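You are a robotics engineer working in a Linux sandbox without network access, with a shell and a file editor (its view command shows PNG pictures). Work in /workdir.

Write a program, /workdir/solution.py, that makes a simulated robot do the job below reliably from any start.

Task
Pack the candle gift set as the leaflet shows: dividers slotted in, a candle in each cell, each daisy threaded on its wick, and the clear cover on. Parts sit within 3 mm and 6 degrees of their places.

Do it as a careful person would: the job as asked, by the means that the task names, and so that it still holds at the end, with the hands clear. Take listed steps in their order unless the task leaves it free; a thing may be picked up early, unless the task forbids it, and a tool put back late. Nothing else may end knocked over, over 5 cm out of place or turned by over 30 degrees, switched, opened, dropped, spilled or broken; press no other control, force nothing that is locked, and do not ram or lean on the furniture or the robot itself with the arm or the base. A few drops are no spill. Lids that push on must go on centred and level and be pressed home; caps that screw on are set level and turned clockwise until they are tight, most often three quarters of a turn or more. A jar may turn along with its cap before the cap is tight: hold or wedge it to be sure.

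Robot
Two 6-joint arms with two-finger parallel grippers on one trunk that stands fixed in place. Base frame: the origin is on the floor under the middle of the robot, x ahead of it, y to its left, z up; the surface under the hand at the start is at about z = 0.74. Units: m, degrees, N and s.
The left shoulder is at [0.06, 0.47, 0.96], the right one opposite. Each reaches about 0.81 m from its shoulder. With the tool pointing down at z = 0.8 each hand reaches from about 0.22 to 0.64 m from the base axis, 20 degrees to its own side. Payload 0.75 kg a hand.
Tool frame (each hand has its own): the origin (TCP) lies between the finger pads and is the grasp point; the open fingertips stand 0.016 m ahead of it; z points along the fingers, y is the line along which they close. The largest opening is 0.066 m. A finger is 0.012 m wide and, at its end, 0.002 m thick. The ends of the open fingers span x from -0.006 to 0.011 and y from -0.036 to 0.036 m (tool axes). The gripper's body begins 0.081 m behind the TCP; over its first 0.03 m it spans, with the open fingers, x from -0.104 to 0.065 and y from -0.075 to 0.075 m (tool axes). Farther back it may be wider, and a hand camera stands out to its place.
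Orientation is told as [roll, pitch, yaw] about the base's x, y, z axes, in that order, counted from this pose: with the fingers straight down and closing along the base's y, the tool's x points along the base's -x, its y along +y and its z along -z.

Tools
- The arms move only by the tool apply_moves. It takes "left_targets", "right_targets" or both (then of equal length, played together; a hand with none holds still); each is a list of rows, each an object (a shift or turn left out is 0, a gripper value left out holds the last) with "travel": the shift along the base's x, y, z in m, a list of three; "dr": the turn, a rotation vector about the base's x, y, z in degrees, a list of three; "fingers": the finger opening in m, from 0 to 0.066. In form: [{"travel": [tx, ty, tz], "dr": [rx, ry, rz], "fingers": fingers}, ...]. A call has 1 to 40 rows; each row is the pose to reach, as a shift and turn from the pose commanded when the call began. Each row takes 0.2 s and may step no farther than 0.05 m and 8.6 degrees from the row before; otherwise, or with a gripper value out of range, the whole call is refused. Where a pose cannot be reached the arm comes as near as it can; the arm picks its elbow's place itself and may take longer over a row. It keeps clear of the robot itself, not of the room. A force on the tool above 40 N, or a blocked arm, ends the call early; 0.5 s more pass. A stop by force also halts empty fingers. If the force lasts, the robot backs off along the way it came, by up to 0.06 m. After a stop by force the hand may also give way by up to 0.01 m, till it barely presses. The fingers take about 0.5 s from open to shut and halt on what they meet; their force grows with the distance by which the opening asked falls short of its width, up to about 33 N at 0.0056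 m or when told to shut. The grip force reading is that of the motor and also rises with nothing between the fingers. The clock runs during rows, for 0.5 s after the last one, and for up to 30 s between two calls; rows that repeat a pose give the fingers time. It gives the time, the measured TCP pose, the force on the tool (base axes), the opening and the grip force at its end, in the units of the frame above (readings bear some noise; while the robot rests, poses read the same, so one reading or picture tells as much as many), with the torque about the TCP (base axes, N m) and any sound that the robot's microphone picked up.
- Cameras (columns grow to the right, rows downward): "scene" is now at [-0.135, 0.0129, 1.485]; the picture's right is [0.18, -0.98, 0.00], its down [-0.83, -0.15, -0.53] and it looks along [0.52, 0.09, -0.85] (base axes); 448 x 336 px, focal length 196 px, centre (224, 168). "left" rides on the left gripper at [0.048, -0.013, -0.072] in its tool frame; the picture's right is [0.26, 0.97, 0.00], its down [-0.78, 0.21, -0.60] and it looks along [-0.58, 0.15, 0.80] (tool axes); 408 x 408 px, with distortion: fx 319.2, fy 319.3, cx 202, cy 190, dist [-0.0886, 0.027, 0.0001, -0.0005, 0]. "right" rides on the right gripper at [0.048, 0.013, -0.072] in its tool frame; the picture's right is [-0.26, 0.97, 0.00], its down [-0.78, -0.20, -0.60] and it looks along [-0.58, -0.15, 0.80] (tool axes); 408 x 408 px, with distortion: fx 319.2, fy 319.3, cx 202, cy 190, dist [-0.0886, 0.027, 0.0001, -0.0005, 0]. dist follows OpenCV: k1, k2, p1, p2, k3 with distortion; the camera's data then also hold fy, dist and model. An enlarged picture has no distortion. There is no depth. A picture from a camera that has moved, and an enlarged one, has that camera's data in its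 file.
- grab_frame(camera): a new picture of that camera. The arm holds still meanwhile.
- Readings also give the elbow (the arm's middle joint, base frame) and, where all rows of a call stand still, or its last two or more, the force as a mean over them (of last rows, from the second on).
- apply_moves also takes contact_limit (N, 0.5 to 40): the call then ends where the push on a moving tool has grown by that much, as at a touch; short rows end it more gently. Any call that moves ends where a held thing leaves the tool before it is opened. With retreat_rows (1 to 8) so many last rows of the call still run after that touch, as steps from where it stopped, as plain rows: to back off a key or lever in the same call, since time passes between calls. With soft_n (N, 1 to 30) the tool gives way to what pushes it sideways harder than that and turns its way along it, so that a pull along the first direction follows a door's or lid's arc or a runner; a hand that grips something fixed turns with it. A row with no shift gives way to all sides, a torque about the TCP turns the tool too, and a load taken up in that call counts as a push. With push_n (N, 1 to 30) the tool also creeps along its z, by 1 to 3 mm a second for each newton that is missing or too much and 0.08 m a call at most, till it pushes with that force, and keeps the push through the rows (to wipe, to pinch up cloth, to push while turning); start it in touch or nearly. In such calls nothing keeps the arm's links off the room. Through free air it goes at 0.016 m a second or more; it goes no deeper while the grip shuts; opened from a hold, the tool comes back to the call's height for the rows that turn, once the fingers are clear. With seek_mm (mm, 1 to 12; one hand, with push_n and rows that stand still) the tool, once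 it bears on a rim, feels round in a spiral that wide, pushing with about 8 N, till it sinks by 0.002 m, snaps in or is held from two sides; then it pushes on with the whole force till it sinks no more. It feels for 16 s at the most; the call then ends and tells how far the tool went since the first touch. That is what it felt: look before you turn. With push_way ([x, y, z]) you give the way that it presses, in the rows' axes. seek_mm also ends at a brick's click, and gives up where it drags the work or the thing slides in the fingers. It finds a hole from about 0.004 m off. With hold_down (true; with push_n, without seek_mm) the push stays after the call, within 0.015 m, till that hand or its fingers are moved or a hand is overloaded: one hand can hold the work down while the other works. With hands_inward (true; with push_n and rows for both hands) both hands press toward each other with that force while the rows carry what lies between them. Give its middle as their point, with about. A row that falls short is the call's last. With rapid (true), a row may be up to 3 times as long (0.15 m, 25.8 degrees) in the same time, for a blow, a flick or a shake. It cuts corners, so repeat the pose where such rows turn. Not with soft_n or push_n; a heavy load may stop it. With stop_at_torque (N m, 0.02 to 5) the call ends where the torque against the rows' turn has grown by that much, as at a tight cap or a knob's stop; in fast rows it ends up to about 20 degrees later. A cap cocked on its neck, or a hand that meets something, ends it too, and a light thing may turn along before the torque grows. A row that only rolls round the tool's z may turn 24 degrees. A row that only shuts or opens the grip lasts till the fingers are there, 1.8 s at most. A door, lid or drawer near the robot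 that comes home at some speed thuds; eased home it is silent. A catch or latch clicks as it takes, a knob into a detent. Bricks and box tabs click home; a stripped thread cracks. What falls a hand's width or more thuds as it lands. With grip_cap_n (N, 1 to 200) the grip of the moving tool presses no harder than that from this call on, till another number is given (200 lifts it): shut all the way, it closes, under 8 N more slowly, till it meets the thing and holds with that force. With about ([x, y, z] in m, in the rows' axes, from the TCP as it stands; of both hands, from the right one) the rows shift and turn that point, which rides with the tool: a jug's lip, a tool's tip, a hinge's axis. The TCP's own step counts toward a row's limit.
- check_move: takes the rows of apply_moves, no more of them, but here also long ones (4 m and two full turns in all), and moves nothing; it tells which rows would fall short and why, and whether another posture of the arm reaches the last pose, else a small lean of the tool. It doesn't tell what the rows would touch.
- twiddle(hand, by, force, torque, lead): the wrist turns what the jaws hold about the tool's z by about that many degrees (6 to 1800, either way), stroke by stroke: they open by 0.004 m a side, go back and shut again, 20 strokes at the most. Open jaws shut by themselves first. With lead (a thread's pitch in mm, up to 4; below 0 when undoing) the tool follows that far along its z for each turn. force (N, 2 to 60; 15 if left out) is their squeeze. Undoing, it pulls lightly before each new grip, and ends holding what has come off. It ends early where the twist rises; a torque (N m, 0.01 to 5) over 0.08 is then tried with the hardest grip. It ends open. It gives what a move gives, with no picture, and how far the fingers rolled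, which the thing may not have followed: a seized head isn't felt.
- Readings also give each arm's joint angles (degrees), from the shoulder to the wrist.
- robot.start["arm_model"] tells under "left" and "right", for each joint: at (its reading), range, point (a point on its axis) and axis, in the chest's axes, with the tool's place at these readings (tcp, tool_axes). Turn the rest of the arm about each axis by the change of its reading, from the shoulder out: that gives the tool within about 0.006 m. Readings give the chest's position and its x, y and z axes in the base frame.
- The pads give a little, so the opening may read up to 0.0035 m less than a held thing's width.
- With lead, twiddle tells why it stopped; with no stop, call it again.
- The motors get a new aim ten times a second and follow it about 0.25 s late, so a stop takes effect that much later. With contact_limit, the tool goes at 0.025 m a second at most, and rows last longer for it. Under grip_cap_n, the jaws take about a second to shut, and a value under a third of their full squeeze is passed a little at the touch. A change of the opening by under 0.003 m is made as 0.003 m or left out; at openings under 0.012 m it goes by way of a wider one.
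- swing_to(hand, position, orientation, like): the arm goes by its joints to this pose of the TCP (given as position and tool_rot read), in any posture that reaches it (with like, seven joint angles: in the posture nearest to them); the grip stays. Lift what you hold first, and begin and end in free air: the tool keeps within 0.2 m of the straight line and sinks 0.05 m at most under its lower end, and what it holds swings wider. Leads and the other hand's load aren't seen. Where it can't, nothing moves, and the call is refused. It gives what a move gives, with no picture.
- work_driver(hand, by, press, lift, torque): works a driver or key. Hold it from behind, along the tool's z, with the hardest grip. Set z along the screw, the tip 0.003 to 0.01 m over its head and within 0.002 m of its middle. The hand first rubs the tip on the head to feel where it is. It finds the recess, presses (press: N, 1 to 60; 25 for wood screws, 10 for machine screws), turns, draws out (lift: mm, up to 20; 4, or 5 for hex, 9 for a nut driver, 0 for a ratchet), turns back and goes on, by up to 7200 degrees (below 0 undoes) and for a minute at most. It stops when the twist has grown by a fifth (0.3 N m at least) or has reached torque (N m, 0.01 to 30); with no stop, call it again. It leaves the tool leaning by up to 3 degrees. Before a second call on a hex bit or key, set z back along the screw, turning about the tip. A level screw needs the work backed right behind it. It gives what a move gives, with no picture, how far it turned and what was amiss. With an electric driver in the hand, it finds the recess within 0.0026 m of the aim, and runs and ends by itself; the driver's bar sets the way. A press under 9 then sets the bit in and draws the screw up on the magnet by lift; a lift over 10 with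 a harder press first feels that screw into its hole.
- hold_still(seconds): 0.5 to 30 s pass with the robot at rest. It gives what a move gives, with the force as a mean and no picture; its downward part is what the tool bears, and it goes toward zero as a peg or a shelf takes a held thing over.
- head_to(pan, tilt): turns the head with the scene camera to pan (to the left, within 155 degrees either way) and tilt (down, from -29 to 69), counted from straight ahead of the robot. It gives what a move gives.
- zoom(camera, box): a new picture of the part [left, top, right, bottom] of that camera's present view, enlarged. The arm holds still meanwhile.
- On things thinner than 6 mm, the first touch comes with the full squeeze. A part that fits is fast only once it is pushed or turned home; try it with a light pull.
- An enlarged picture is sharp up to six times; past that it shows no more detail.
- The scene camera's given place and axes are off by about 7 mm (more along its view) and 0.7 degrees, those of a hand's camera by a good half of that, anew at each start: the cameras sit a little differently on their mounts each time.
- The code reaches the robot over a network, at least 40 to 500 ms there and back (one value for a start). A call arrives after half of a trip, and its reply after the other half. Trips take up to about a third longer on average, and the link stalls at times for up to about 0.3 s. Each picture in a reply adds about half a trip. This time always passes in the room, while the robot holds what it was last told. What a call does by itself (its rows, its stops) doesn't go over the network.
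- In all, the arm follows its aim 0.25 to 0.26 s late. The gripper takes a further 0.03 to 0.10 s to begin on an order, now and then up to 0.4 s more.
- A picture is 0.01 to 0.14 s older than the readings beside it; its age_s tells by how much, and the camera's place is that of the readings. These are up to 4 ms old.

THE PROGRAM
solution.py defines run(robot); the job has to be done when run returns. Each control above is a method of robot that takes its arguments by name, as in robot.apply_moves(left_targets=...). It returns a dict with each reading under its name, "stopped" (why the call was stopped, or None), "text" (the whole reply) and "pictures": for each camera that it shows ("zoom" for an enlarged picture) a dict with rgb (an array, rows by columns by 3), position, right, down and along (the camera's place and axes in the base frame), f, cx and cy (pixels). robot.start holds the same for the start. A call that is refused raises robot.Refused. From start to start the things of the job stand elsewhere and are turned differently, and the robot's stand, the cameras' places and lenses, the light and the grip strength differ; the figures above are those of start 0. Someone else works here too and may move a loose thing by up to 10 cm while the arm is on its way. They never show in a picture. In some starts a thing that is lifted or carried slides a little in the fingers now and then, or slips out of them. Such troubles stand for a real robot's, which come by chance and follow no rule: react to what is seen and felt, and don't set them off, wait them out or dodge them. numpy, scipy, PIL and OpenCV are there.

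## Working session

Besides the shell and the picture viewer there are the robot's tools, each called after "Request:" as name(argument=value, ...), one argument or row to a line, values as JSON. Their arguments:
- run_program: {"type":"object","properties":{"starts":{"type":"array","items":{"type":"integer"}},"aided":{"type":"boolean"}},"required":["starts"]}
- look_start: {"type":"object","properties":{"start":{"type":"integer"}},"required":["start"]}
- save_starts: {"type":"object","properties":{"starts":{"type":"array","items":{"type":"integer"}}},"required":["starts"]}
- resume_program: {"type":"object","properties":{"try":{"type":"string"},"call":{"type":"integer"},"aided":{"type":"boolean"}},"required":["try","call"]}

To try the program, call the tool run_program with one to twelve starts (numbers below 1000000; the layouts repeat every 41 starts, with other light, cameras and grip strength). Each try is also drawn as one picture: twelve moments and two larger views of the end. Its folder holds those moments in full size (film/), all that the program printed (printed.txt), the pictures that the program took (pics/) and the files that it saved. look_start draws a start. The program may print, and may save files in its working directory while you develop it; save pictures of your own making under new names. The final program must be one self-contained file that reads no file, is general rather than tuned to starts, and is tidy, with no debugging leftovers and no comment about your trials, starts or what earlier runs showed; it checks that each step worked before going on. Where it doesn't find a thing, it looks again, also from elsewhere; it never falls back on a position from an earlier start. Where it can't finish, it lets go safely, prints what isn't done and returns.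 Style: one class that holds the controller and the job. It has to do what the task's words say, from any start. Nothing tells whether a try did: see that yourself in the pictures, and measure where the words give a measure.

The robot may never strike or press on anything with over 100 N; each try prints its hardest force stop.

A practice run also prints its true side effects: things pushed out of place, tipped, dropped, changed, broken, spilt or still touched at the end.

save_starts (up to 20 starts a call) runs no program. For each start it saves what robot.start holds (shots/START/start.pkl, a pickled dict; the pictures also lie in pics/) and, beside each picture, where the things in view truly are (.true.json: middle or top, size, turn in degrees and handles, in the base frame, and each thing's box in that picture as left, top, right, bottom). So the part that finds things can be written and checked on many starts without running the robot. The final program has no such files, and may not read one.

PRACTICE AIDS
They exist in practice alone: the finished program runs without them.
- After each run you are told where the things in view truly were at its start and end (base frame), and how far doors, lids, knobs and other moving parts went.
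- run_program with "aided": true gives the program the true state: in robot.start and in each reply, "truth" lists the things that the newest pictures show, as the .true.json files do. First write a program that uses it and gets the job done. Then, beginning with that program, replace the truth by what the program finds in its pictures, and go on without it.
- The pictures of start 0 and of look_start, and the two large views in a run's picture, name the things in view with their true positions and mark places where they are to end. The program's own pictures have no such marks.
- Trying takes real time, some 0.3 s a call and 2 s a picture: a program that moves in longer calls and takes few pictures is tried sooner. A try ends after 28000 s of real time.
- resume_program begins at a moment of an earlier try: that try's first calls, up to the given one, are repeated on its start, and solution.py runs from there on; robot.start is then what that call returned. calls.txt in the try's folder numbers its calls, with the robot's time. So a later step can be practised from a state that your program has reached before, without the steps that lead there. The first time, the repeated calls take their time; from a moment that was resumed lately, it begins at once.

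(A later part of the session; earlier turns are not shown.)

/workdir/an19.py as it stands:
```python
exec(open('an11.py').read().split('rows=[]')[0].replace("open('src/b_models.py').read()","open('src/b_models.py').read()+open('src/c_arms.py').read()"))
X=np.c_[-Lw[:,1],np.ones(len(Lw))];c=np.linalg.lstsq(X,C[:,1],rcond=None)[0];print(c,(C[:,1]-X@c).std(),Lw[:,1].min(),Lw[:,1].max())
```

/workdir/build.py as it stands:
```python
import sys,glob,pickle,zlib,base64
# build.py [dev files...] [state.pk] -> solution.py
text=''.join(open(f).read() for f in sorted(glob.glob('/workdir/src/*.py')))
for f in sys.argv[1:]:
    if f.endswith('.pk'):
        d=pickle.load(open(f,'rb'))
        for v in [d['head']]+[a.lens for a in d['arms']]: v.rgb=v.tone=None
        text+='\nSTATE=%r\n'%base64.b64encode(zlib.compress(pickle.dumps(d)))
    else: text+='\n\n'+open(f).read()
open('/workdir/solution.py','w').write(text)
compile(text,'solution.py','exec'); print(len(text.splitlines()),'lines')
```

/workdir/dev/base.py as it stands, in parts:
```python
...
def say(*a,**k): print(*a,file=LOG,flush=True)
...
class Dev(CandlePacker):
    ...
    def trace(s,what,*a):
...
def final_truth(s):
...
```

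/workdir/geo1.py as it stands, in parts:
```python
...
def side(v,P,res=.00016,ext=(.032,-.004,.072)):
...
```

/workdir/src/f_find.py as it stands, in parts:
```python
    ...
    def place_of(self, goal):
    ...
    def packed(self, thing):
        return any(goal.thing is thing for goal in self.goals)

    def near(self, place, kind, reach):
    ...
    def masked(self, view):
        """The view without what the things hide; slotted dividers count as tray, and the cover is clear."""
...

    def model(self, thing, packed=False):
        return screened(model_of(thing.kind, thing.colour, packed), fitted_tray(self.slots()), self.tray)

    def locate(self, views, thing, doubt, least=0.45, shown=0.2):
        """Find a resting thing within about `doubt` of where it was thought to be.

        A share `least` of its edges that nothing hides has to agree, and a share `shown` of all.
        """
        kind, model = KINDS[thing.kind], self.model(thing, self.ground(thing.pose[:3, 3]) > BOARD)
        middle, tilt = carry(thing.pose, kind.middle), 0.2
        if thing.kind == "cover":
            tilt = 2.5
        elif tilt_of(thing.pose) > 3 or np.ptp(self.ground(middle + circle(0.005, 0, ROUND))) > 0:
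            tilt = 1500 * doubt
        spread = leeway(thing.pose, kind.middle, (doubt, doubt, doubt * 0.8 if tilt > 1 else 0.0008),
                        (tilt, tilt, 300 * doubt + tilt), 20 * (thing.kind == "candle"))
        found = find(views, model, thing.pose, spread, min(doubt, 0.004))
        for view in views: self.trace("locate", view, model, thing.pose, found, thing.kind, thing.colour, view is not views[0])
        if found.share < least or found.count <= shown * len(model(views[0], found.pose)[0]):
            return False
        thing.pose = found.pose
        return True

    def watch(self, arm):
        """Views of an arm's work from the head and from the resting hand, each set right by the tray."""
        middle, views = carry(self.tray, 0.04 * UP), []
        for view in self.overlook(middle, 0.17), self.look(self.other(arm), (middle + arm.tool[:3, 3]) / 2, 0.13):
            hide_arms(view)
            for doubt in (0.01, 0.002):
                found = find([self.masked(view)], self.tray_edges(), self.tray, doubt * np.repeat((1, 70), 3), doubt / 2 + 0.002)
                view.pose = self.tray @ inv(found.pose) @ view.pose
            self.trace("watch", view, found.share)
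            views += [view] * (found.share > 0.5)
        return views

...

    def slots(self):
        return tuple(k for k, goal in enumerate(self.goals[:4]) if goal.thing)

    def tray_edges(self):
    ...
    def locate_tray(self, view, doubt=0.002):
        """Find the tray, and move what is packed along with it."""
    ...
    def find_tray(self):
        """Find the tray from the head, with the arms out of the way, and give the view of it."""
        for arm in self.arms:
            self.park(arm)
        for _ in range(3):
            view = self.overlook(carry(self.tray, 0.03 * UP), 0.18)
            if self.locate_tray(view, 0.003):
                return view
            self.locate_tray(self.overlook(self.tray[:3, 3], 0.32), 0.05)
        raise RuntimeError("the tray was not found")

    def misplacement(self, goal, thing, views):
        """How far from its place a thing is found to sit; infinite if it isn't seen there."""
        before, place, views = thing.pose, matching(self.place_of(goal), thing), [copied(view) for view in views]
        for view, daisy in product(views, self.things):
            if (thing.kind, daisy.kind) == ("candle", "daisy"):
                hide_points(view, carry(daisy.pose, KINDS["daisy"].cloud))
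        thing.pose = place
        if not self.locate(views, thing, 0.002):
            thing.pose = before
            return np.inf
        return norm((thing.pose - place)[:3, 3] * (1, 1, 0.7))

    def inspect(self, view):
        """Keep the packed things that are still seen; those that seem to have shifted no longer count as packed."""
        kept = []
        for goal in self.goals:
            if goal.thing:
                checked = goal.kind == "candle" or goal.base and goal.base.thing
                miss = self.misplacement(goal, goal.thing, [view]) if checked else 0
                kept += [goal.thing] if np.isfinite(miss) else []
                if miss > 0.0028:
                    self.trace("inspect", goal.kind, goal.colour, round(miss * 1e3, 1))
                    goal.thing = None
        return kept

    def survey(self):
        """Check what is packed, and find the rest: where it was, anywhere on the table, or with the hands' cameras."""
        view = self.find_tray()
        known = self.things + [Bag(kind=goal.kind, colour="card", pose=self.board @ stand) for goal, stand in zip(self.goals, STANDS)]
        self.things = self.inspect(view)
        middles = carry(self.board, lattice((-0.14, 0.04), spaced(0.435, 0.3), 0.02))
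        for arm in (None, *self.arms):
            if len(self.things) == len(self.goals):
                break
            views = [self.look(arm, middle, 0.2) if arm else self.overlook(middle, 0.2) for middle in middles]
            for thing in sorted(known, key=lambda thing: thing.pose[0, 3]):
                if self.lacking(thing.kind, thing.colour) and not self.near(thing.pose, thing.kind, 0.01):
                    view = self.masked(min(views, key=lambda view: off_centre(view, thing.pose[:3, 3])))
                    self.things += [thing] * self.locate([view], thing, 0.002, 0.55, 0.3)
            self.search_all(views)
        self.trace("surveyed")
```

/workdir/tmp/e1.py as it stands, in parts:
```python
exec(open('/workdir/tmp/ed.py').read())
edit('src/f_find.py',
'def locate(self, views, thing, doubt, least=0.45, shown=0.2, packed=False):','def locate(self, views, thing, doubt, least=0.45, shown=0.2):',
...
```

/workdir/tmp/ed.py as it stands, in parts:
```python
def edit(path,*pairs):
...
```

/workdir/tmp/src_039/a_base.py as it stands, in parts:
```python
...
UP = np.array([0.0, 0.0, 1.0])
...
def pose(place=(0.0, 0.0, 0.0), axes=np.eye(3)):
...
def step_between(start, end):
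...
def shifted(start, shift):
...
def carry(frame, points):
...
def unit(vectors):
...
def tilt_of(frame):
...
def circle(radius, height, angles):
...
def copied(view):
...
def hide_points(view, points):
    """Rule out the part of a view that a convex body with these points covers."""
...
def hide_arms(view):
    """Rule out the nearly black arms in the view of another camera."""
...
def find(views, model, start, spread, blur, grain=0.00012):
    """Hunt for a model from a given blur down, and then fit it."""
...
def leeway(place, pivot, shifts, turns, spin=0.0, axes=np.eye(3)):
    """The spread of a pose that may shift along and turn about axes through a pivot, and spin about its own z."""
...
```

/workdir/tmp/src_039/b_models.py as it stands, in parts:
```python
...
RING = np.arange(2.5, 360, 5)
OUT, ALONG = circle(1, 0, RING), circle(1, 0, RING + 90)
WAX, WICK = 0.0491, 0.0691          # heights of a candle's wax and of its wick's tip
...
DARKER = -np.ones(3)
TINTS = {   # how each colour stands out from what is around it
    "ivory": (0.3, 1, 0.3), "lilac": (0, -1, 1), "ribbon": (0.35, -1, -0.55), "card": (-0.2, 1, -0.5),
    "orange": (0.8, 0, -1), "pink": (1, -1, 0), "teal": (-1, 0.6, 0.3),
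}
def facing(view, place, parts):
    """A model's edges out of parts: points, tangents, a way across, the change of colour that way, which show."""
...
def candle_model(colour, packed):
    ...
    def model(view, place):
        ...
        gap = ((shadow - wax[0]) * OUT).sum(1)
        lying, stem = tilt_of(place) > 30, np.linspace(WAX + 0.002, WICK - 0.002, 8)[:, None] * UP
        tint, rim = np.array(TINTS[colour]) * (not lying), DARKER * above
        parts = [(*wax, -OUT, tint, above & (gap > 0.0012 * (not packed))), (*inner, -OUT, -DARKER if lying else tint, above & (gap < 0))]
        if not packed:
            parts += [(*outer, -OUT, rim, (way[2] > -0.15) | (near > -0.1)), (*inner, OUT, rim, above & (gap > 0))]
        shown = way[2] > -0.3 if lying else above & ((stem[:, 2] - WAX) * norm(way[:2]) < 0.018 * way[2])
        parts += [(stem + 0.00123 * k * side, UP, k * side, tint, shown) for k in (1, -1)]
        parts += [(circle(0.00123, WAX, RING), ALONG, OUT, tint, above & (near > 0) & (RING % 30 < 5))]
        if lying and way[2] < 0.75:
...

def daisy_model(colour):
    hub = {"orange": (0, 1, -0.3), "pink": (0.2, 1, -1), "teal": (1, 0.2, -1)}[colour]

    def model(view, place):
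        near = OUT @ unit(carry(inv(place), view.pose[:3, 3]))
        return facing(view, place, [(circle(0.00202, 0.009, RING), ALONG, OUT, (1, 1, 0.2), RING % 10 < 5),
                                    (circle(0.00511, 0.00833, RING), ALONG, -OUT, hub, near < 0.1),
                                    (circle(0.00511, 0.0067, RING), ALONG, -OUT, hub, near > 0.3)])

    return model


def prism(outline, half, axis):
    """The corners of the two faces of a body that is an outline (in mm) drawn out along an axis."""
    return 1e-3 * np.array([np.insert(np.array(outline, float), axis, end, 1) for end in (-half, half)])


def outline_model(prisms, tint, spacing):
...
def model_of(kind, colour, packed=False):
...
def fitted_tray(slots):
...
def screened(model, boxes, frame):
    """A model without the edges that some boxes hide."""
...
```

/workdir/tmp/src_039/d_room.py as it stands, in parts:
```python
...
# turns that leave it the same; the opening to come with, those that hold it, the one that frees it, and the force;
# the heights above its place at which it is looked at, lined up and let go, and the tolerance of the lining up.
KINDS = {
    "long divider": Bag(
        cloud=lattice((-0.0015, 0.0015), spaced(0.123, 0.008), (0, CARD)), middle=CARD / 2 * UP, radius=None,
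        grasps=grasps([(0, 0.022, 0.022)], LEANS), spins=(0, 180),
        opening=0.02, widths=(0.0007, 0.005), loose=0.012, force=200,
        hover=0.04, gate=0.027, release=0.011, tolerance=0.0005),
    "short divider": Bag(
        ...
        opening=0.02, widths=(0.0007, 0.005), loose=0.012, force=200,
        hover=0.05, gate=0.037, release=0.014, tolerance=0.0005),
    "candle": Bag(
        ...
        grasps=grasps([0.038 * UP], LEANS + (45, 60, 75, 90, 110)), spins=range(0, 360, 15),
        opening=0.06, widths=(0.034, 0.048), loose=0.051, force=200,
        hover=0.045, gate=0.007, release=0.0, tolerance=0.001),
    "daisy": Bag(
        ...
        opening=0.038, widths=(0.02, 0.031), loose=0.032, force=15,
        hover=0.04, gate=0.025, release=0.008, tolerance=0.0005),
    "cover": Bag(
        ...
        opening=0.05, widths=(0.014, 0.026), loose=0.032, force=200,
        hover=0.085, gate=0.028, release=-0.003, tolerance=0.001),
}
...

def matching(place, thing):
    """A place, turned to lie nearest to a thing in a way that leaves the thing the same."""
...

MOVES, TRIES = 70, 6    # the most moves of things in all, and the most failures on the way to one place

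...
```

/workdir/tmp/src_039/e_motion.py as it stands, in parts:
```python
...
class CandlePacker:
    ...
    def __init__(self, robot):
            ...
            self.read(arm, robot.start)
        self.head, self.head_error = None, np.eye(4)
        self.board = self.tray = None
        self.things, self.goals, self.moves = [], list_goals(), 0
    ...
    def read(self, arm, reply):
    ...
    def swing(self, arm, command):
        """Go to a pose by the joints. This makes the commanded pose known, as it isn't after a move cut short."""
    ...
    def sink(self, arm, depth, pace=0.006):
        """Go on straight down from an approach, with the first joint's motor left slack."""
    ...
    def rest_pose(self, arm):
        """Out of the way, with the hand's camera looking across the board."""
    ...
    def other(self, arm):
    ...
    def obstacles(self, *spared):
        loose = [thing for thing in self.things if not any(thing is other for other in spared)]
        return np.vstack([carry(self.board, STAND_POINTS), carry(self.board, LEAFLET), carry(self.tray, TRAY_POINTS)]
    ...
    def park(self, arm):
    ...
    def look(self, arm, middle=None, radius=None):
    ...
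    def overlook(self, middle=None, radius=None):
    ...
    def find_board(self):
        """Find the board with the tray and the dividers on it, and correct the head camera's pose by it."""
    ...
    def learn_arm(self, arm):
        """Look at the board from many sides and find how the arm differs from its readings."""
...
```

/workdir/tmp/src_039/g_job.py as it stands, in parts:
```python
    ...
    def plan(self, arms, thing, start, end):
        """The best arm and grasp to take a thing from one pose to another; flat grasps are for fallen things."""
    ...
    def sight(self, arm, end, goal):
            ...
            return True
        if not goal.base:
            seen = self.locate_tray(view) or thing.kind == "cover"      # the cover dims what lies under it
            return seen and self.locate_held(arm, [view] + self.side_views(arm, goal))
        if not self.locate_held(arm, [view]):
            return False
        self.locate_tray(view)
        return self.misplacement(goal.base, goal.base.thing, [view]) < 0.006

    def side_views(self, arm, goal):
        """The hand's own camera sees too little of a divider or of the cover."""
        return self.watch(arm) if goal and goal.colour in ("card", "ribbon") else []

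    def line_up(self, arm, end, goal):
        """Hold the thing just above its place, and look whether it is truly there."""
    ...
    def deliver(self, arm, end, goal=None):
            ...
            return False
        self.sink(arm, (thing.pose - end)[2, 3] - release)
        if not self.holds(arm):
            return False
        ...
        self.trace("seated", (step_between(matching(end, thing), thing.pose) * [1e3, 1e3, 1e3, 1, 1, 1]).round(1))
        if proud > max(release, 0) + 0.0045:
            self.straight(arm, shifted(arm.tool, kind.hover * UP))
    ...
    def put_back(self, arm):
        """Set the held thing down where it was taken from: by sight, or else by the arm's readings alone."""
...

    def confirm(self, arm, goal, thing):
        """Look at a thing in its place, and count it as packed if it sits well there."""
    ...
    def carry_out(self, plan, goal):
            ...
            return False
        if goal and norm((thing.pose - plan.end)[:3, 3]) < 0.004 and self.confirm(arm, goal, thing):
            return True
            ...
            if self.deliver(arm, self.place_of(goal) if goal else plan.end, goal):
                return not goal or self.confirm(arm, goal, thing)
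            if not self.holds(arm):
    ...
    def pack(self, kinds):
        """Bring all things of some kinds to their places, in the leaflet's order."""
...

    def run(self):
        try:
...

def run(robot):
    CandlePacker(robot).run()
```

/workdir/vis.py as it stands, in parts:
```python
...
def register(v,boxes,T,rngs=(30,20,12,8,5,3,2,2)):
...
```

```bash
cd /workdir && cp -r src tmp/src_040 && cat > tmp/e41.py <<'EOF'
exec(open('/workdir/tmp/ed.py').read())
edit('src/b_models.py',
('        lying, stem = tilt_of(place) > 30','        parts += [(stem + 0.00123'),
'''        lying, stem = tilt_of(place) > 30, np.linspace(WAX + 0.002, WICK - 0.002, 8)[:, None] * UP
        flat = lying or way[2] < 0.45
        tint, rim = np.array(TINTS[colour]) * (not flat), DARKER * above
        parts = [(*wax, -OUT, tint, above & (gap > 0.0012 * (not packed))), (*inner, -OUT, -DARKER if flat else tint, above & (gap < 0))]
        if not packed:
            parts += [(*outer, -OUT, rim, (way[2] > -0.15) | (near > -0.1)), (*inner, OUT, rim, above & (gap > 0))]
        shown = way[2] > -0.3 if flat else (stem[:, 2] - WAX) * norm(way[:2]) < 0.018 * way[2]
''',
('def daisy_model(colour):','def prism('),
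'''def daisy_model(colour):
    """The hub with its hole and, from close by and aslant, the near rim of the base."""
    hub = {"orange": (0, 1, -0.3), "pink": (0.2, 1, -1), "teal": (1, 0.2, -1)}[colour]

    def model(view, place):
        eye = carry(inv(place), view.pose[:3, 3])
        near, steep = OUT @ unit(eye), unit(eye)[2]
        return facing(view, place, [
            (circle(0.002, 0.0091, RING), ALONG, OUT, (1, 1, 0.2), RING % 10 < 5),
            (circle(0.00509, 0.00838, RING), ALONG, -OUT, hub, near < 0.1),
            (circle(0.00509, 0.007, RING), ALONG, -OUT, hub, (near > 0.3) & (steep > 0.7)),
            (circle(0.01236, 0.00072, RING), ALONG, -OUT, TINTS[colour], (near > 0.45) & (steep < 0.84) & (norm(eye) < 0.2))])

    return model


''')
edit('src/d_room.py',
'''# the heights above its place at which it is looked at, lined up and let go, and the tolerance of the lining up.''',
'''# the heights above its place at which it is looked at, lined up and let go, and how much higher it may stand then;
# the tolerance of the lining up, and how near to its place it has to be seen in the end.''',
'hover=0.04, gate=0.027, release=0.011, tolerance=0.0005','hover=0.04, gate=0.027, release=0.011, proud=0.0045, tolerance=0.0005, within=0.0025',
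'hover=0.05, gate=0.037, release=0.014, tolerance=0.0005','hover=0.05, gate=0.037, release=0.014, proud=0.0045, tolerance=0.0005, within=0.0025',
'loose=0.051, force=200','loose=0.055, force=200',
'hover=0.045, gate=0.007, release=0.0, tolerance=0.001','hover=0.045, gate=0.003, release=0.003, proud=0.0045, tolerance=0.0006, within=0.0015',
'hover=0.04, gate=0.025, release=0.008, tolerance=0.0005','hover=0.04, gate=0.025, release=0.008, proud=0.0025, tolerance=0.0005, within=0.0026',
'hover=0.085, gate=0.028, release=-0.003, tolerance=0.001','hover=0.085, gate=0.028, release=-0.003, proud=0.0045, tolerance=0.001, within=0.0022',
'MOVES, TRIES = 70, 6 ','MOVES, TRIES = 90, 8 ',
'def matching(place, thing):','''def among(thing, things):
    return any(thing is other for other in things)


def matching(place, thing):''')
edit('src/e_motion.py',
'        self.head, self.head_error = None, np.eye(4)\n','        self.head, self.head_error, self.corrections = None, np.eye(4), {}\n',
'if not any(thing is other for other in spared)]','if not among(thing, spared)]')
edit('src/f_find.py',
'''        return any(goal.thing is thing for goal in self.goals)
''','''        return among(thing, [goal.thing for goal in self.goals])
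''',
('    def model(self, thing, packed=False):','    def locate(self'),
'''    def bared(self, views, thing):
        """Views of a candle without the daisies, of which a threaded one moves along with it."""
        views = [copied(view) for view in views]
        for view, daisy in product(views, self.things):
            if (thing.kind, daisy.kind) == ("candle", "daisy"):
                threaded = self.packed(daisy) and norm((daisy.pose - thing.pose)[:2, 3]) < 0.02
                hide_points(view, carry(shifted(thing.pose, WAX * UP) if threaded else daisy.pose, KINDS["daisy"].cloud))
        return views

    def model(self, thing, packed=False):
        return screened(model_of(thing.kind, thing.colour, packed), fitted_tray(self.slots()), self.tray)

''',
'''        found = find(views, model, thing.pose, spread, min(doubt, 0.004))
''','''        views = self.bared(views, thing)
        found = find(views, model, thing.pose, spread, min(doubt, 0.004))
''',
('    def watch(self, arm):','    def slots(self):'),
'''    def register(self, camera, view, doubts):
        """Set a resting camera's view right by the tray, or as it was last set if too little of the tray shows."""
        stated = view.pose
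        hide_arms(view)
        view.pose = self.tray @ self.corrections.get(camera, inv(self.tray)) @ stated
        for doubt in doubts:
            found = find([self.masked(view)], self.tray_edges(), self.tray, doubt * np.repeat((1, 70), 3), doubt / 2 + 0.002)
            view.pose = self.tray @ inv(found.pose) @ view.pose
        self.trace("watch", view, found.share)
        view.sure = found.share > 0.55
        if view.sure:
            self.corrections[camera] = inv(self.tray) @ view.pose @ inv(stated)
        view.pose = self.tray @ self.corrections.get(camera, inv(self.tray)) @ stated
        return camera in self.corrections

    def watch(self, arms, work, doubts=(0.002,)):
        """Views of the tray and of some work over it, from the head and from resting hands."""
        middle = carry(self.tray, 0.04 * UP)
        views = {"scene": self.overlook(middle, 0.17), **{arm.hand: self.look(arm, (middle + work) / 2, 0.13) for arm in arms}}
        return [view for camera, view in views.items() if self.register(camera, view, doubts)]

    def locate_held(self, arm, views):
        """Find how the held thing sits in the fingers, even if it has slid in them."""
        thing = arm.held
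        start, pivot, candle = thing.pose, carry(inv(thing.in_hand), (0.002, 0, 0.01)), thing.kind == "candle"
        views, model, fits = self.bared(views, thing), self.model(thing), []
        for doubt, tilt in (0.0012, 0.5) if candle else (0.0015, 1.8), (0.005, 6):
            spread = leeway(start, pivot, (doubt, 0.0003, doubt), (200 * doubt, tilt, 200 * doubt), 10 * candle, arm.tool[:3, :3])
            fits.append(find(views, model, start, spread, 0.002 + 0.2 * doubt))
        found = fits[1] if fits[1].share > fits[0].share + 0.08 else fits[0]
        for view in views: self.trace("held" + "w" * (found is fits[1]), view, model, start, found, thing.kind, thing.colour, view is not views[0])
        if found.share > 0.4:
            thing.pose, thing.in_hand = found.pose, inv(arm.tool) @ found.pose
        return found.share > 0.4

''',
'''            if self.locate_tray(view, 0.003):
                return view
''','''            if self.locate_tray(view, 0.003):
                self.corrections = {}
                return view
''',
('    def misplacement(self','    def survey(self'),
'''    def misplacement(self, goal, thing, views):
        """How far from its place in the tray a thing is found to sit; infinite if it isn't seen there."""
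        before, place = thing.pose, matching(self.tray @ goal.place, thing)
        thing.pose = place
        if not self.locate(views, thing, 0.002):
            thing.pose = before
            return np.inf
        miss = (thing.pose - place)[:3, 3]
        return max(norm(miss[:2]), abs(miss[2]) - 0.001)

    def inspect(self, view):
        """Keep the packed things that are still seen; a candle that seems to have shifted no longer counts as packed.

        A candle that carries a daisy is judged by the daisy, which shows much better. Nothing is judged under the cover.
        """
        kept, covered = [], self.near(self.tray, "cover", 0.1)
        for goal in reversed(self.goals):
            if goal.base and not goal.thing:
                goal.thing = next(iter(self.near(self.tray @ goal.place, "daisy", 0.008)), None)
            if goal.thing and not among(goal.thing, kept):
                judged = goal.kind in ("candle", "daisy") and not covered
                miss = self.misplacement(goal, goal.thing, [view]) if judged else 0
                if np.isfinite(miss):
                    kept += [goal.thing] + (self.near(self.tray @ goal.base.place, "candle", 0.015) if goal.base else [])
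                if miss > 0.0028:
                    self.trace("inspect", goal.kind, goal.colour, round(miss * 1e3, 1))
                    (goal.base if goal.base and np.isfinite(miss) else goal).thing = None
        return kept

''')
EOF
python3 tmp/e41.py && grep -n "corrections\|watch" src/*.py
```

```text
src/e_motion.py:13:        self.head, self.head_error, self.corrections = None, np.eye(4), {}
src/f_find.py:77:        view.pose = self.tray @ self.corrections.get(camera, inv(self.tray)) @ stated
src/f_find.py:81:        self.trace("watch", view, found.share)
src/f_find.py:84:            self.corrections[camera] = inv(self.tray) @ view.pose @ inv(stated)
src/f_find.py:85:        view.pose = self.tray @ self.corrections.get(camera, inv(self.tray)) @ stated
src/f_find.py:86:        return camera in self.corrections
src/f_find.py:88:    def watch(self, arms, work, doubts=(0.002,)):
src/f_find.py:183:                self.corrections = {}
src/g_job.py:126:        return self.watch(arm) if goal and goal.colour in ("card", "ribbon") else []
```

```bash
cd /workdir && cat > tmp/e41b.py <<'EOF'
exec(open('/workdir/tmp/ed.py').read())
edit('src/f_find.py',
('    def watch(self, arms','    def locate_held('),
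'''    def watch(self, arms, work, doubts=(0.002,)):
        """Views of the tray and of some work over it, from the head and from resting hands."""
        middle = carry(self.tray, 0.04 * UP)
        views = {"scene": self.overlook(middle, 0.17)}
        views.update((arm.hand, self.look(arm, (middle + work[:3, 3]) / 2, 0.13)) for arm in arms)
        return [view for camera, view in views.items() if self.register(camera, view, doubts)]

''',
'''        """Find the tray from the head, with the arms out of the way, and give the view of it."""''',
'''        """With the arms out of the way, find the tray from the head and set the resting cameras right by it."""''',
'''                self.corrections = {}
                return view
''','''                self.corrections = {}
                self.watch(self.arms, shifted(self.tray, 0.1 * UP), (0.01, 0.002))
                return view
''')
edit('src/g_job.py',
('        if not goal.base:\n            seen','    def line_up('),
'''        if not goal.base:
            seen, views = self.locate_tray(view), self.side_views(arm, goal)
            return (seen or any(side.sure for side in views)) and self.locate_held(arm, [view] + views)
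        if not self.locate_held(arm, [view]):
            return False
        self.locate_tray(view)
        return self.misplacement(goal.base, goal.base.thing, [view]) < 0.006

    def side_views(self, arm, goal):
        """The hand's own camera sees too little of a divider or of the cover."""
        return self.watch([self.other(arm)], arm.tool) if goal and goal.colour in ("card", "ribbon") else []

''',
'''        self.sink(arm, (thing.pose - end)[2, 3] - release)
''','''        if (depth := (thing.pose - end)[2, 3] - release) > 0.0015:
            self.sink(arm, depth)
''',
'max(release, 0) + 0.0045','max(release, 0) + kind.proud',
('    def confirm(self','    # ---'),
'''    def confirm(self, arm, goal, thing, slack=0.0):
        """Look at a thing in its place, and count it as packed if it sits well there.

        A daisy that is seen near its place is on the wick; if it is off, so is its candle.
        """
        view = self.look(arm)
        self.locate_tray(view)
        thing.pose = matching(self.place_of(goal), thing) if goal.base else thing.pose
        miss = self.misplacement(goal, thing, [view] + self.side_views(arm, goal))
        self.trace("confirm", round(miss * 1e3, 1), (step_between(matching(self.tray @ goal.place, thing), thing.pose) * [1e3, 1e3, 1e3, 1, 1, 1]).round(1))
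        if miss < min(KINDS[goal.kind].within + slack, 0.0028):
            goal.thing = thing
        elif goal.base and miss < 0.006:
            goal.thing, goal.base.thing = thing, None
        return goal.thing is thing

''',
'''        if goal and norm((thing.pose - plan.end)[:3, 3]) < 0.004 and''','''        if goal and norm((thing.pose - plan.end)[:3, 3]) < 0.005 and''',
'return not goal or self.confirm(arm, goal, thing)','return not goal or self.confirm(arm, goal, thing, 0.0002 * goal.tries)',
('    def run(self):','def run(robot)'),
'''    def prepare(self):
        for arm in self.arms:
            self.swing(arm, self.rest_pose(arm))
        self.find_board()
        for arm in self.arms:
            self.learn_arm(arm)
            self.park(arm)

    def run(self):
        try:
            self.prepare()
            for stage in range(2, len(KINDS) + 1):
                self.pack(list(KINDS)[:stage])
        except (RuntimeError, self.robot.Refused) as trouble:
            print("Stopped:", trouble)
        for arm in self.arms if self.board is not None else ():
            try:
                self.put_back(arm)
                self.park(arm)
            except self.robot.Refused as trouble:
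                print(f"The {arm.hand} hand could not be taken clear:", trouble)
        undone = [f"{goal.colour} {goal.kind}" for goal in self.goals if not goal.thing]
        print("Not packed: " + ", ".join(undone)[:60] if undone else "The gift set is packed.")


''')
EOF
python3 tmp/e41b.py && python3 build.py dev/base.py dev/full.py; grep -n "daisy" runs/040_start14/log.txt | head; python3 lg.py 040_start14 430 470 | head -70
```

```text
1741 lines
349:  plan daisy orange left direct [-145. -277.   -1.] 0
375:  FAILED daisy orange 0
380:  plan daisy pink left direct [-217.  -38.   -2.] 9
402:  plan daisy teal left direct [ -2. 189.  -1.] 0
423:  plan daisy teal left direct [-208.  234.   -1.] 0
446:  plan daisy pink left direct [-211.  120.   -1.] 0
468:  plan daisy orange left direct [-60. 172.  -1.] 0
490:  FAILED daisy orange 1
495:  FAILED daisy orange 2
500:  FAILED daisy orange 3
--- c462 t653
plan daisy pink left direct [-217. -38. -2.] 9
v216 locate 0.97 95 [-0.41 -1.03 2.34] [-0.12 -9.53 -0.08]
v217 locate 1.00 96 [-0.1 0.19 0.39] [0.13 -0.21 0.04]
c467 t672 left at grasp [0.23 0.2 2.42] [-0.41 -0.14 0.17] lean 8 open 37.7 0.1 [-2.1, 2.8, 4.1]
c468 t674 left gripped [3.04 -0.18 2.32] [-0.41 -0.36 -0.01] lean 8 open 26.5 14.0 [-2.6, 5.5, 8.1]
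c469 t675 left lifted [3. -1.42 1.38] [-0.47 -0.25 -0.14] lean 8 open 26.5 13.2 [0.9, 0.1, -4.3]
c470 t678 left hover [-1.94 1.51 -0.59] [0.14 -0.14 -0.22] lean 9 open 26.5 13.7 [-8.6, 5.6, -0.4]
v218 held 0.85 84 [1.93 -2. 0.42] [-0.37 -0.79 0.02]
v218 tray 0.81 149 [-0.31 0.28 -0.29] [0.08 0.09 0.17]
v218 locate 0.86 78 [0.48 0.03 0.99] [-0.06 -0.05 0.01]
c473 t683 left gate [0.11 0.51 -0.68] [0.14 0.28 -0.16] lean 8 open 26.5 13.3 [0.6, -1.6, 2.8]
v219 held 0.81 80 [-0.37 0.09 0.49] [-0.02 -0.23 -0.]
lined [-0.3 0.4 -0.4 0.1 -0. -0.1]
c475 t684 left sunk [-0.85 0.63 9.28] [-0. 0. -0.] lean 7 open 26.5 12.9 [1.0, -0.6, 2.1]
seated [-0.4 1. 9.3 0. -0.1 -0.]
v220 tray 0.87 173 [0.24 -0.6 0.7] [0.03 0.07 -0.03]
v220 locate 0.91 60 [0.25 0.14 1.35] [-0.08 -0.08 0.57]
v220 locate 0.74 70 [0.51 -0.31 -0.1] [-0. -0.02 0.]
confirm 0.6 [0.3 -0.5 -0.1 -0. -0. -0.]
```

```bash
cd /workdir && sed -n 349,379p runs/040_start14/log.txt | cut -c1-200; for d in runs/039_start* runs/040_start*; do awk '/plan /{k=$2} k=="daisy" && /seated/' $d/log.txt; done | sed 's/.*\[//' | awk '{print $3}' | sort -n | tr '\n' ' '
```

```text
  plan daisy orange left direct [-145. -277.   -1.] 0
  v186 locate 0.86 87 [-0.26 -1.1   1.07] [-0.05 -0.04  0.01]
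  c419 t625 left at grasp [ 2.   -0.87  3.35] [-0.23 -0.04  0.16] lean 28 open 37.7 0.2 [-3.3, 9.0, 7.0]
  c420 t627 left gripped [ 3.   -1.45  3.56] [-0.2  -0.32 -0.1 ] lean 28 open 26.0 13.4 [-3.0, 8.1, 4.4]
  c421 t628 left lifted [ 3.5  -1.97  1.72] [-0.07 -0.35 -0.28] lean 28 open 26.0 13.5 [1.1, -2.0, -3.4]
  c422 t630 left hover [ 0.67 -1.3   0.2 ] [ 0.26  0.31 -0.15] lean 28 open 26.0 13.3 [5.8, -6.1, -1.7]
  v187 held 0.56 57 [ 2.74 -1.51  1.09] [-1.   -1.74 -0.01]
  v187 tray 0.85 112 [ 0.45 -0.08  0.13] [0.15 0.   0.02]
  v187 locate 0.96 90 [-1.01 -0.35  0.4 ] [-0.02  0.01 -0.07]
     miss [0.61 0.29 1.38] [0.07 0.34 0.08]
     miss [ 0.61  0.56 -0.83] [ 0.07 -0.01 -0.13]
     miss [-0.57 -1.1   0.27] [ 0.07 -0.01  0.17]
     miss [-0.45 -0.59 -0.13] [0.12 0.08 0.17]
  c427 t640 left gate [0.76 0.08 0.13] [0.12 0.08 0.17] lean 26 open 26.0 13.2 [2.3, -0.2, 2.3]
  v188 held 0.50 51 [ 0.86 -0.28 -0.58] [-0.4  -0.61 -0.  ]
  lined [ 1.3 -1.  -0.6 -0.5 -0.3  0.2]
     miss [-0.3  -0.28  0.57] [-0.1   0.29  0.04]
  c429 t642 left gate [ 0.51  0.03 -0.56] [-0.1   0.29  0.04] lean 26 open 26.0 13.4 [1.4, -1.5, 1.9]
  v189 held 0.49 49 [ 1.09 -0.42 -0.75] [-0.34 -0.56  0.  ]
  lined [ 0.8 -0.9 -1.8 -0.5  0.   0.1]
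  c431 t644 left sunk [ 2.87 -0.64 12.06] [ 0.  0. -0.] lean 26 open 25.7 12.4 [-2.1, 1.6, 6.3]
  seated [ 2.1 -2.  12.1 -0.5 -0.4 -0. ]
  v190 tray 0.88 133 [-0.25 -0.04  0.21] [0.08 0.05 0.05]
  v190 locate 0.89 47 [-1.06 -0.2   0.41] [ 0.06  0.02 -0.06]
  v190 locate 0.49 49 [-5.41  3.1  -0.82] [ 0.02 -0.01 -0.  ]
  confirm 6.3 [-3.   5.5 -0.8  0.  -0.  -0. ]
  FAILED daisy orange 0
  v191 tray 0.89 676 [-0.18  0.12 -0.45] [-0.06 -0.02 -0.08]
 surveyed t653 da.pi(-217, -38)T9 da.pi(-211, 120) da.te(-208, 234) co.ri(-78, 383) da.or(-60, 172) da.te(-2, 189) lack 0 1 0
  survey cpu 10
--- c462 t653
-0.7 0. 0.1 0.1 0.9 1.9 2. 5.9 6.5 6.6 6.8 6.8 7. 7. 7.1 7.1 7.1 7.1 7.2 7.2 7.2 7.3 7.4 7.5 7.5 7.6 7.6 7.6 7.6 7.6 7.6 7.6 7.7 7.7 7.7 7.7 7.8 7.8 7.9 7.9 7.9 7.9 7.9 7.9 8. 8. 8. 8. 8. 8. 8. 8. 8. 8. 8. 8.1 8.1 8.1 8.1 8.1 8.1 8.2 8.2 8.2 8.2 8.3 8.3 8.3 8.3 8.3 8.3 8.3 8.3 8.3 8.4 8.4 8.4 8.4 8.4 8.4 8.4 8.5 8.5 8.5 8.6 8.6 8.6 8.6 8.6 8.7 8.7 8.7 8.7 8.8 8.8 8.8 8.9 8.9 8.9 9. 9. 9. 9.1 9.2 9.3 9.3 9.3 9.3 9.3 9.5 9.5 9.6 9.6 9.6 9.6 9.8 9.8 9.9 9.9 10. 10.1 10.2 10.2 10.2 10.3 11.4 12.1 15. 15.8 16.6 16.9 
```

```bash
cd /workdir && sed -i 's/proud=0.0025, tolerance=0.0005, within=0.0026/proud=0.0032, tolerance=0.0005, within=0.0026/' src/d_room.py && sed -i 's/    s.moves=getattr(s,.moves.,0)/    s.moves=getattr(s,"moves",0);s.corrections=getattr(s,"corrections",{})/' dev/go_on.py && python3 lg.py 040_start17 500 900 b; ls runs/040_start17/*.pk | tail -12; tail -3 runs/040_start17/calls.txt
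```

```text
--- c513 t902 plan daisy pink left direct [29. 177. -1.] 0 confirm 0.6 [-0.2 -0.1 -0.8 0. 0. 0.]
--- c529 t931 plan daisy teal left direct [-25. 167. -1.] 0 confirm 0.9 [-0.4 -0.8 -0.5 -0. -0. 0.]
--- c545 t960 plan daisy teal left direct [-221. -40. -5.] 38 confirm 0.8 [-0.8 0.1 -0.1 0. 0. 0.]
--- c559 t987 plan daisy pink left direct [-108. 169. -1.] 0 confirm 0.3 [-0.2 -0.1 -0.4 -0. -0. -0.]
--- c577 t1024 plan daisy orange left direct [-214. 8. -1.] 0 confirm 0.5 [0.2 -0.1 -0.7 0. 0. 0.]
inspect daisy orange 4.5 --- c603 t1054 plan daisy orange left direct [34. 95. 54.] 0 FAILED daisy orange 0
--- c636 t1073 FAILED daisy orange 1
inspect candle ivory inf --- c645 t1073 plan candle ivory left relay [21. 96. 18.] 81 FAILED candle ivory 1
--- c667 t1112 plan candle ivory left relay [21. 93. 18.] 82 FAILED candle ivory 2
--- c689 t1135 plan candle ivory left relay [23. 94. 17.] 78 FAILED candle ivory 3
--- c711 t1156 plan candle ivory left relay [23. 94. 16.] 77 FAILED candle ivory 4
inspect candle ivory inf --- c733 t1177 plan candle ivory left direct [32. 31. 5.] 0 confirm 0.4 [0.3 -0.2 0.3 0.2 -0.1 -0.]
--- c736 t1190 plan candle ivory left relay [23. 94. 16.] 76 FAILED candle ivory 5
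inspect candle ivory inf --- c758 t1203 plan candle ivory left direct [32. 31. 5.] 0 confirm 0.3 [0.2 -0.2 0.2 0.2 -0. -0.]
runs/040_start17/state0545.pk
runs/040_start17/state0559.pk
runs/040_start17/state0577.pk
runs/040_start17/state0603.pk
runs/040_start17/state0636.pk
runs/040_start17/state0645.pk
runs/040_start17/state0667.pk
runs/040_start17/state0689.pk
runs/040_start17/state0711.pk
runs/040_start17/state0733.pk
runs/040_start17/state0736.pk
runs/040_start17/state0758.pk
765 1222.7 s grab_frame
766 1223.0 s zoom
767 1223.3 s zoom
```

```bash
cd /workdir && cat > dev/t41.py <<'EOF'
class Dev2(Dev):
    force=False
    def confirm(s,arm,goal,thing,slack=None):
        if slack is None and s.force and goal.kind=='candle': return False
        return super().confirm(arm,goal,thing,slack or 0)
def run(robot):
    s=Dev2(robot);s.n=s.m=500;s.corrections={}
    for a in s.arms: s.swing(a,a.command)
    for g in s.goals: g.tries=0
    try:
        s.pack(list(KINDS)[:4]);s.force=True
        for g in s.goals:
            if g.base: g.base.thing=None
        s.pack(list(KINDS)[:4]);s.force=False
        s.pack(list(KINDS))
    except Exception:
        import traceback;say(traceback.format_exc());print(traceback.format_exc()[-600:])
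    for arm in s.arms: s.park(arm)
    say('END t%.0f'%s.robot.t);print('t%.0f'%s.robot.t,'tries',[g.tries for g in s.goals]);final_truth(s)
EOF
python3 build.py dev/base.py dev/t41.py runs/040_start17/state0636.pk
```

```text
1756 lines
```

Request:
resume_program(
  try="040_start17",
  call=636,
  aided=true,
)

```text
start 17: the program ran to its end; ended at 1302 s after 193 calls; force stops 0; side effects: none; picture: runs/041_start17/film.png
truly, at the start (base frame, m): long divider middle [0.406, 0.08, 0.766], turned -90.0 degrees; short divider middle [0.365, 0.235, 0.766], turned -90.0 degrees; short divider middle [0.365, 0.08, 0.766], turned -90.0 degrees; short divider middle [0.365, -0.075, 0.766], turned -90.0 degrees; ivory tulip candle middle [0.578, -0.12, 0.783], turned -90.0 degrees; orange wax daisy middle [0.299, 0.088, 0.753], turned -163.0 degrees; ivory tulip candle middle [0.61, -0.218, 0.783], turned 38.0 degrees; teal wax daisy middle [0.487, 0.247, 0.753], turned 31.0 degrees; ivory tulip candle middle [0.649, -0.243, 0.758], turned -43.0 degrees; pink wax daisy middle [0.404, 0.249, 0.753], turned -1.0 degrees; lilac tulip candle middle [0.389, -0.199, 0.783], turned 22.0 degrees; lilac tulip candle middle [0.472, -0.154, 0.783], turned 28.0 degrees; ivory tulip candle middle [0.514, -0.367, 0.758], turned -138.0 degrees; ivory tulip candle middle [0.309, -0.196, 0.783], turned -4.0 degrees; teal wax daisy middle [0.287, 0.04, 0.751], turned 4.0 degrees; ivory tulip candle middle [0.407, -0.282, 0.783], turned 100.0 degrees
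truly, at the end (base frame, m): long divider middle [0.513, 0.08, 0.771], turned 90.0 degrees; short divider middle [0.514, 0.08, 0.771], turned 0.0 degrees; short divider middle [0.513, 0.018, 0.771], turned 0.0 degrees; short divider middle [0.514, 0.142, 0.771], turned 0.0 degrees; ivory tulip candle middle [0.482, -0.013, 0.788], turned -75.0 degrees; orange wax daisy middle [0.549, 0.176, 0.807], turned -143.0 degrees; ivory tulip candle middle [0.483, 0.049, 0.788], turned 90.0 degrees; teal wax daisy middle [0.483, 0.049, 0.807], turned 92.0 degrees; ivory tulip candle middle [0.549, 0.176, 0.788], turned 173.0 degrees; pink wax daisy middle [0.482, 0.112, 0.807], turned -19.0 degrees; lilac tulip candle middle [0.483, 0.174, 0.788], turned 58.0 degrees; lilac tulip candle middle [0.544, -0.015, 0.788], turned 42.0 degrees; ivory tulip candle middle [0.543, 0.048, 0.788], turned 90.0 degrees; pink wax daisy middle [0.542, 0.048, 0.807], turned -37.0 degrees; ivory tulip candle middle [0.545, 0.111, 0.788], turned 0.0 degrees; teal wax daisy middle [0.546, 0.11, 0.807], turned 154.0 degrees
Traceback (most recent call last):
  File "solution.py", line 1746, in run
    s.pack(list(KINDS)[:4]);s.force=True
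    ~~~~~~^^^^^^^^^^^^^^^^^
  File "solution.py", line 1619, in pack
    raise RuntimeError(f"a {goal.kind} could not be brought to its place")
RuntimeError: a candle could not be brought to its place

t1287 tries [0, 0, 0, 0, 0, 0, 0, 0, 0, 0, 8, 0, 0, 0, 0, 0, 0, 0, 0]
```

```bash
cd /workdir; python3 lg.py 041_start17 0 | head -50
```

```text
v500 tray 0.86 761 [-0.09 -0. -0.58] [-0.08 -0.02 0.]
inspect candle ivory inf
surveyed t1090 co.ri(-78, 389) da.or(88, 109) ca.iv(21, 96)T79 lack 0 0 0
survey cpu 12
--- c650 t1090
plan candle ivory left relay [21. 96. 17.] 80
v512 locate 0.48 25 [-4.75 12.93 -2.61] [-5.87 -4.71 -13.26]
v513 locate 0.62 28 [-4.85 0.2 3.61] [12.9 8.38 0.89]
FAILED candle ivory 0
v514 tray 0.87 747 [-0.05 0.01 -0.51] [-0.06 -0.02 0.01]
surveyed t1116 co.ri(-78, 389) da.or(88, 109) ca.iv(22, 95)T80 lack 0 0 0
survey cpu 10
--- c668 t1116
plan candle ivory left relay [22. 95. 17.] 80
v526 locate 0.51 31 [-4.29 7.57 -2.74] [14.11 -5.58 -8.48]
v527 locate 0.68 19 [-8.41 3.61 9.94] [21.69 16.59 3.45]
FAILED candle ivory 1
v528 tray 0.87 748 [0.01 0. -0.52] [-0.06 -0.02 0.]
watch 530 0.31956912028725315
surveyed t1141 co.ri(-78, 389) da.or(88, 109) ca.iv(21, 96)T80 lack 0 0 0
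survey cpu 10
--- c686 t1141
plan candle ivory left relay [21. 96. 18.] 81
v540 locate 0.67 29 [-2.67 18.38 -6.88] [10.76 -6.88 -7.54]
v541 locate 0.63 17 [-4.03 -5.66 0.68] [16.7 6.34 -0.81]
FAILED candle ivory 2
v542 tray 0.88 750 [0. -0. -0.52] [-0.06 -0.02 -0.]
surveyed t1167 co.ri(-78, 389) da.or(88, 109) ca.iv(21, 95)T79 lack 0 0 0
survey cpu 10
--- c704 t1167
plan candle ivory left relay [21. 95. 18.] 80
v554 locate 0.51 21 [-4.32 11.19 -1.94] [14.13 -5.17 -9.]
v555 locate 0.40 16 [-5.78 -3.06 2.54] [23.33 6.28 12.43]
v556 locate 0.33 20 [8.93 -8.49 -2.98] [-25.25 15.59 -20.79]
FAILED candle ivory 3
v557 tray 0.87 752 [0. 0. -0.53] [-0.06 -0.01 0.]
surveyed t1192 co.ri(-78, 389) da.or(88, 109) ca.iv(20, 96)T81 lack 0 0 0
survey cpu 10
--- c723 t1192
plan candle ivory left relay [20. 96. 18.] 81
v569 locate 0.46 28 [-2.96 8.04 -4.38] [2.51 -7.25 -12.06]
v570 locate 0.44 23 [4.27 -3.08 -5.22] [-8.56 -10.11 3.77]
v571 locate 0.15 12 [12.97 40.21 -14.24] [68.23 -31.84 -18.94]
FAILED candle ivory 4
v572 tray 0.87 756 [0.02 -0.01 -0.56] [-0.07 -0.02 -0.01]
surveyed t1218 co.ri(-78, 389) ca.iv(21, 97)T76 da.or(73, 43) lack 0 0 0
survey cpu 8
--- c750 t1218
plan candle ivory left relay [21. 97. 19.] 76
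v592 locate 0.35 18 [-3.44 11.06 -9.77] [-12.82 -4.59 -17.15]
```

```bash
cd /workdir && grep -B16 -A6 "FAILED daisy" runs/040_start16/log.txt | grep -v miss | cut -c1-170; python3 show.py 040_start14 'f*_v189_*' 'f*_v190_*' v190 v191 cols=3 size=400
```

```text
  v178 tray 0.66 69 [-0.15  0.49  0.03] [ 0.12  0.   -0.01]
  v178 locate 0.82 77 [-0.33 -0.65  0.95] [ 0.02 -0.07  0.19]
  c448 t683 left gate [ 0.33 -0.13 -0.87] [0.21 0.14 0.1 ] lean 24 open 25.9 14.1 [1.4, -1.2, 2.3]
  v179 held 0.64 65 [ 0.31 -0.33 -0.27] [-0.36 -0.32 -0.  ]
  lined [ 0.1 -0.1 -1.7  0.  -0.2  0. ]
  c450 t685 left sunk [ 2.34 -2.2  15.02] [-0. -0. -0.] lean 25 open 25.9 14.0 [0.7, -1.1, 5.7]
  seated [ 3.   1.  15.   0.3 -1.  -0. ]
  c452 t690 left hover [0.97 0.11 0.12] [ 0.08 -0.12  0.03] lean 24 open 25.9 14.6 [2.1, -0.5, 2.3]
  v180 held 0.70 71 [-0.61 -0.    0.32] [ 0.07 -1.49 -0.01]
  c454 t692 left gate [-1.04  1.96 -1.1 ] [0.58 0.57 0.05] lean 22 open 25.9 13.9 [-1.3, 0.6, 2.7]
  v181 held 0.69 70 [ 0.23  0.05 -0.12] [ 0.03 -0.35 -0.  ]
  lined [-1.7  1.9 -1.5  0.5  0.3 -0. ]
  c456 t694 left sunk [-0.4   2.09  0.05] [-0. -0. -0.] lean 22 open 25.9 14.7 [-1.2, 0.1, 2.4]
  seated [-0.9  1.9  0.1  0.5  0.3 -0. ]
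  FAILED daisy orange 0
  v182 tray 0.88 777 [ 0.97  0.08 -0.53] [-0.06  0.    0.03]
 surveyed t703 da.pi(-219, -10)T5 da.te(-197, -268) da.te(-193, -143) da.or(-83, -388) da.or(-79, 198) da.pi(-11, 165) co.ri(-9, 376) lack 0 0 0
  survey cpu 3
--- c470 t703
  plan daisy pink left direct [-11. 165.  -1.] 0
  v191 locate 1.00 103 [-0.37 -0.32  0.89] [ 0.  0. -0.]
```

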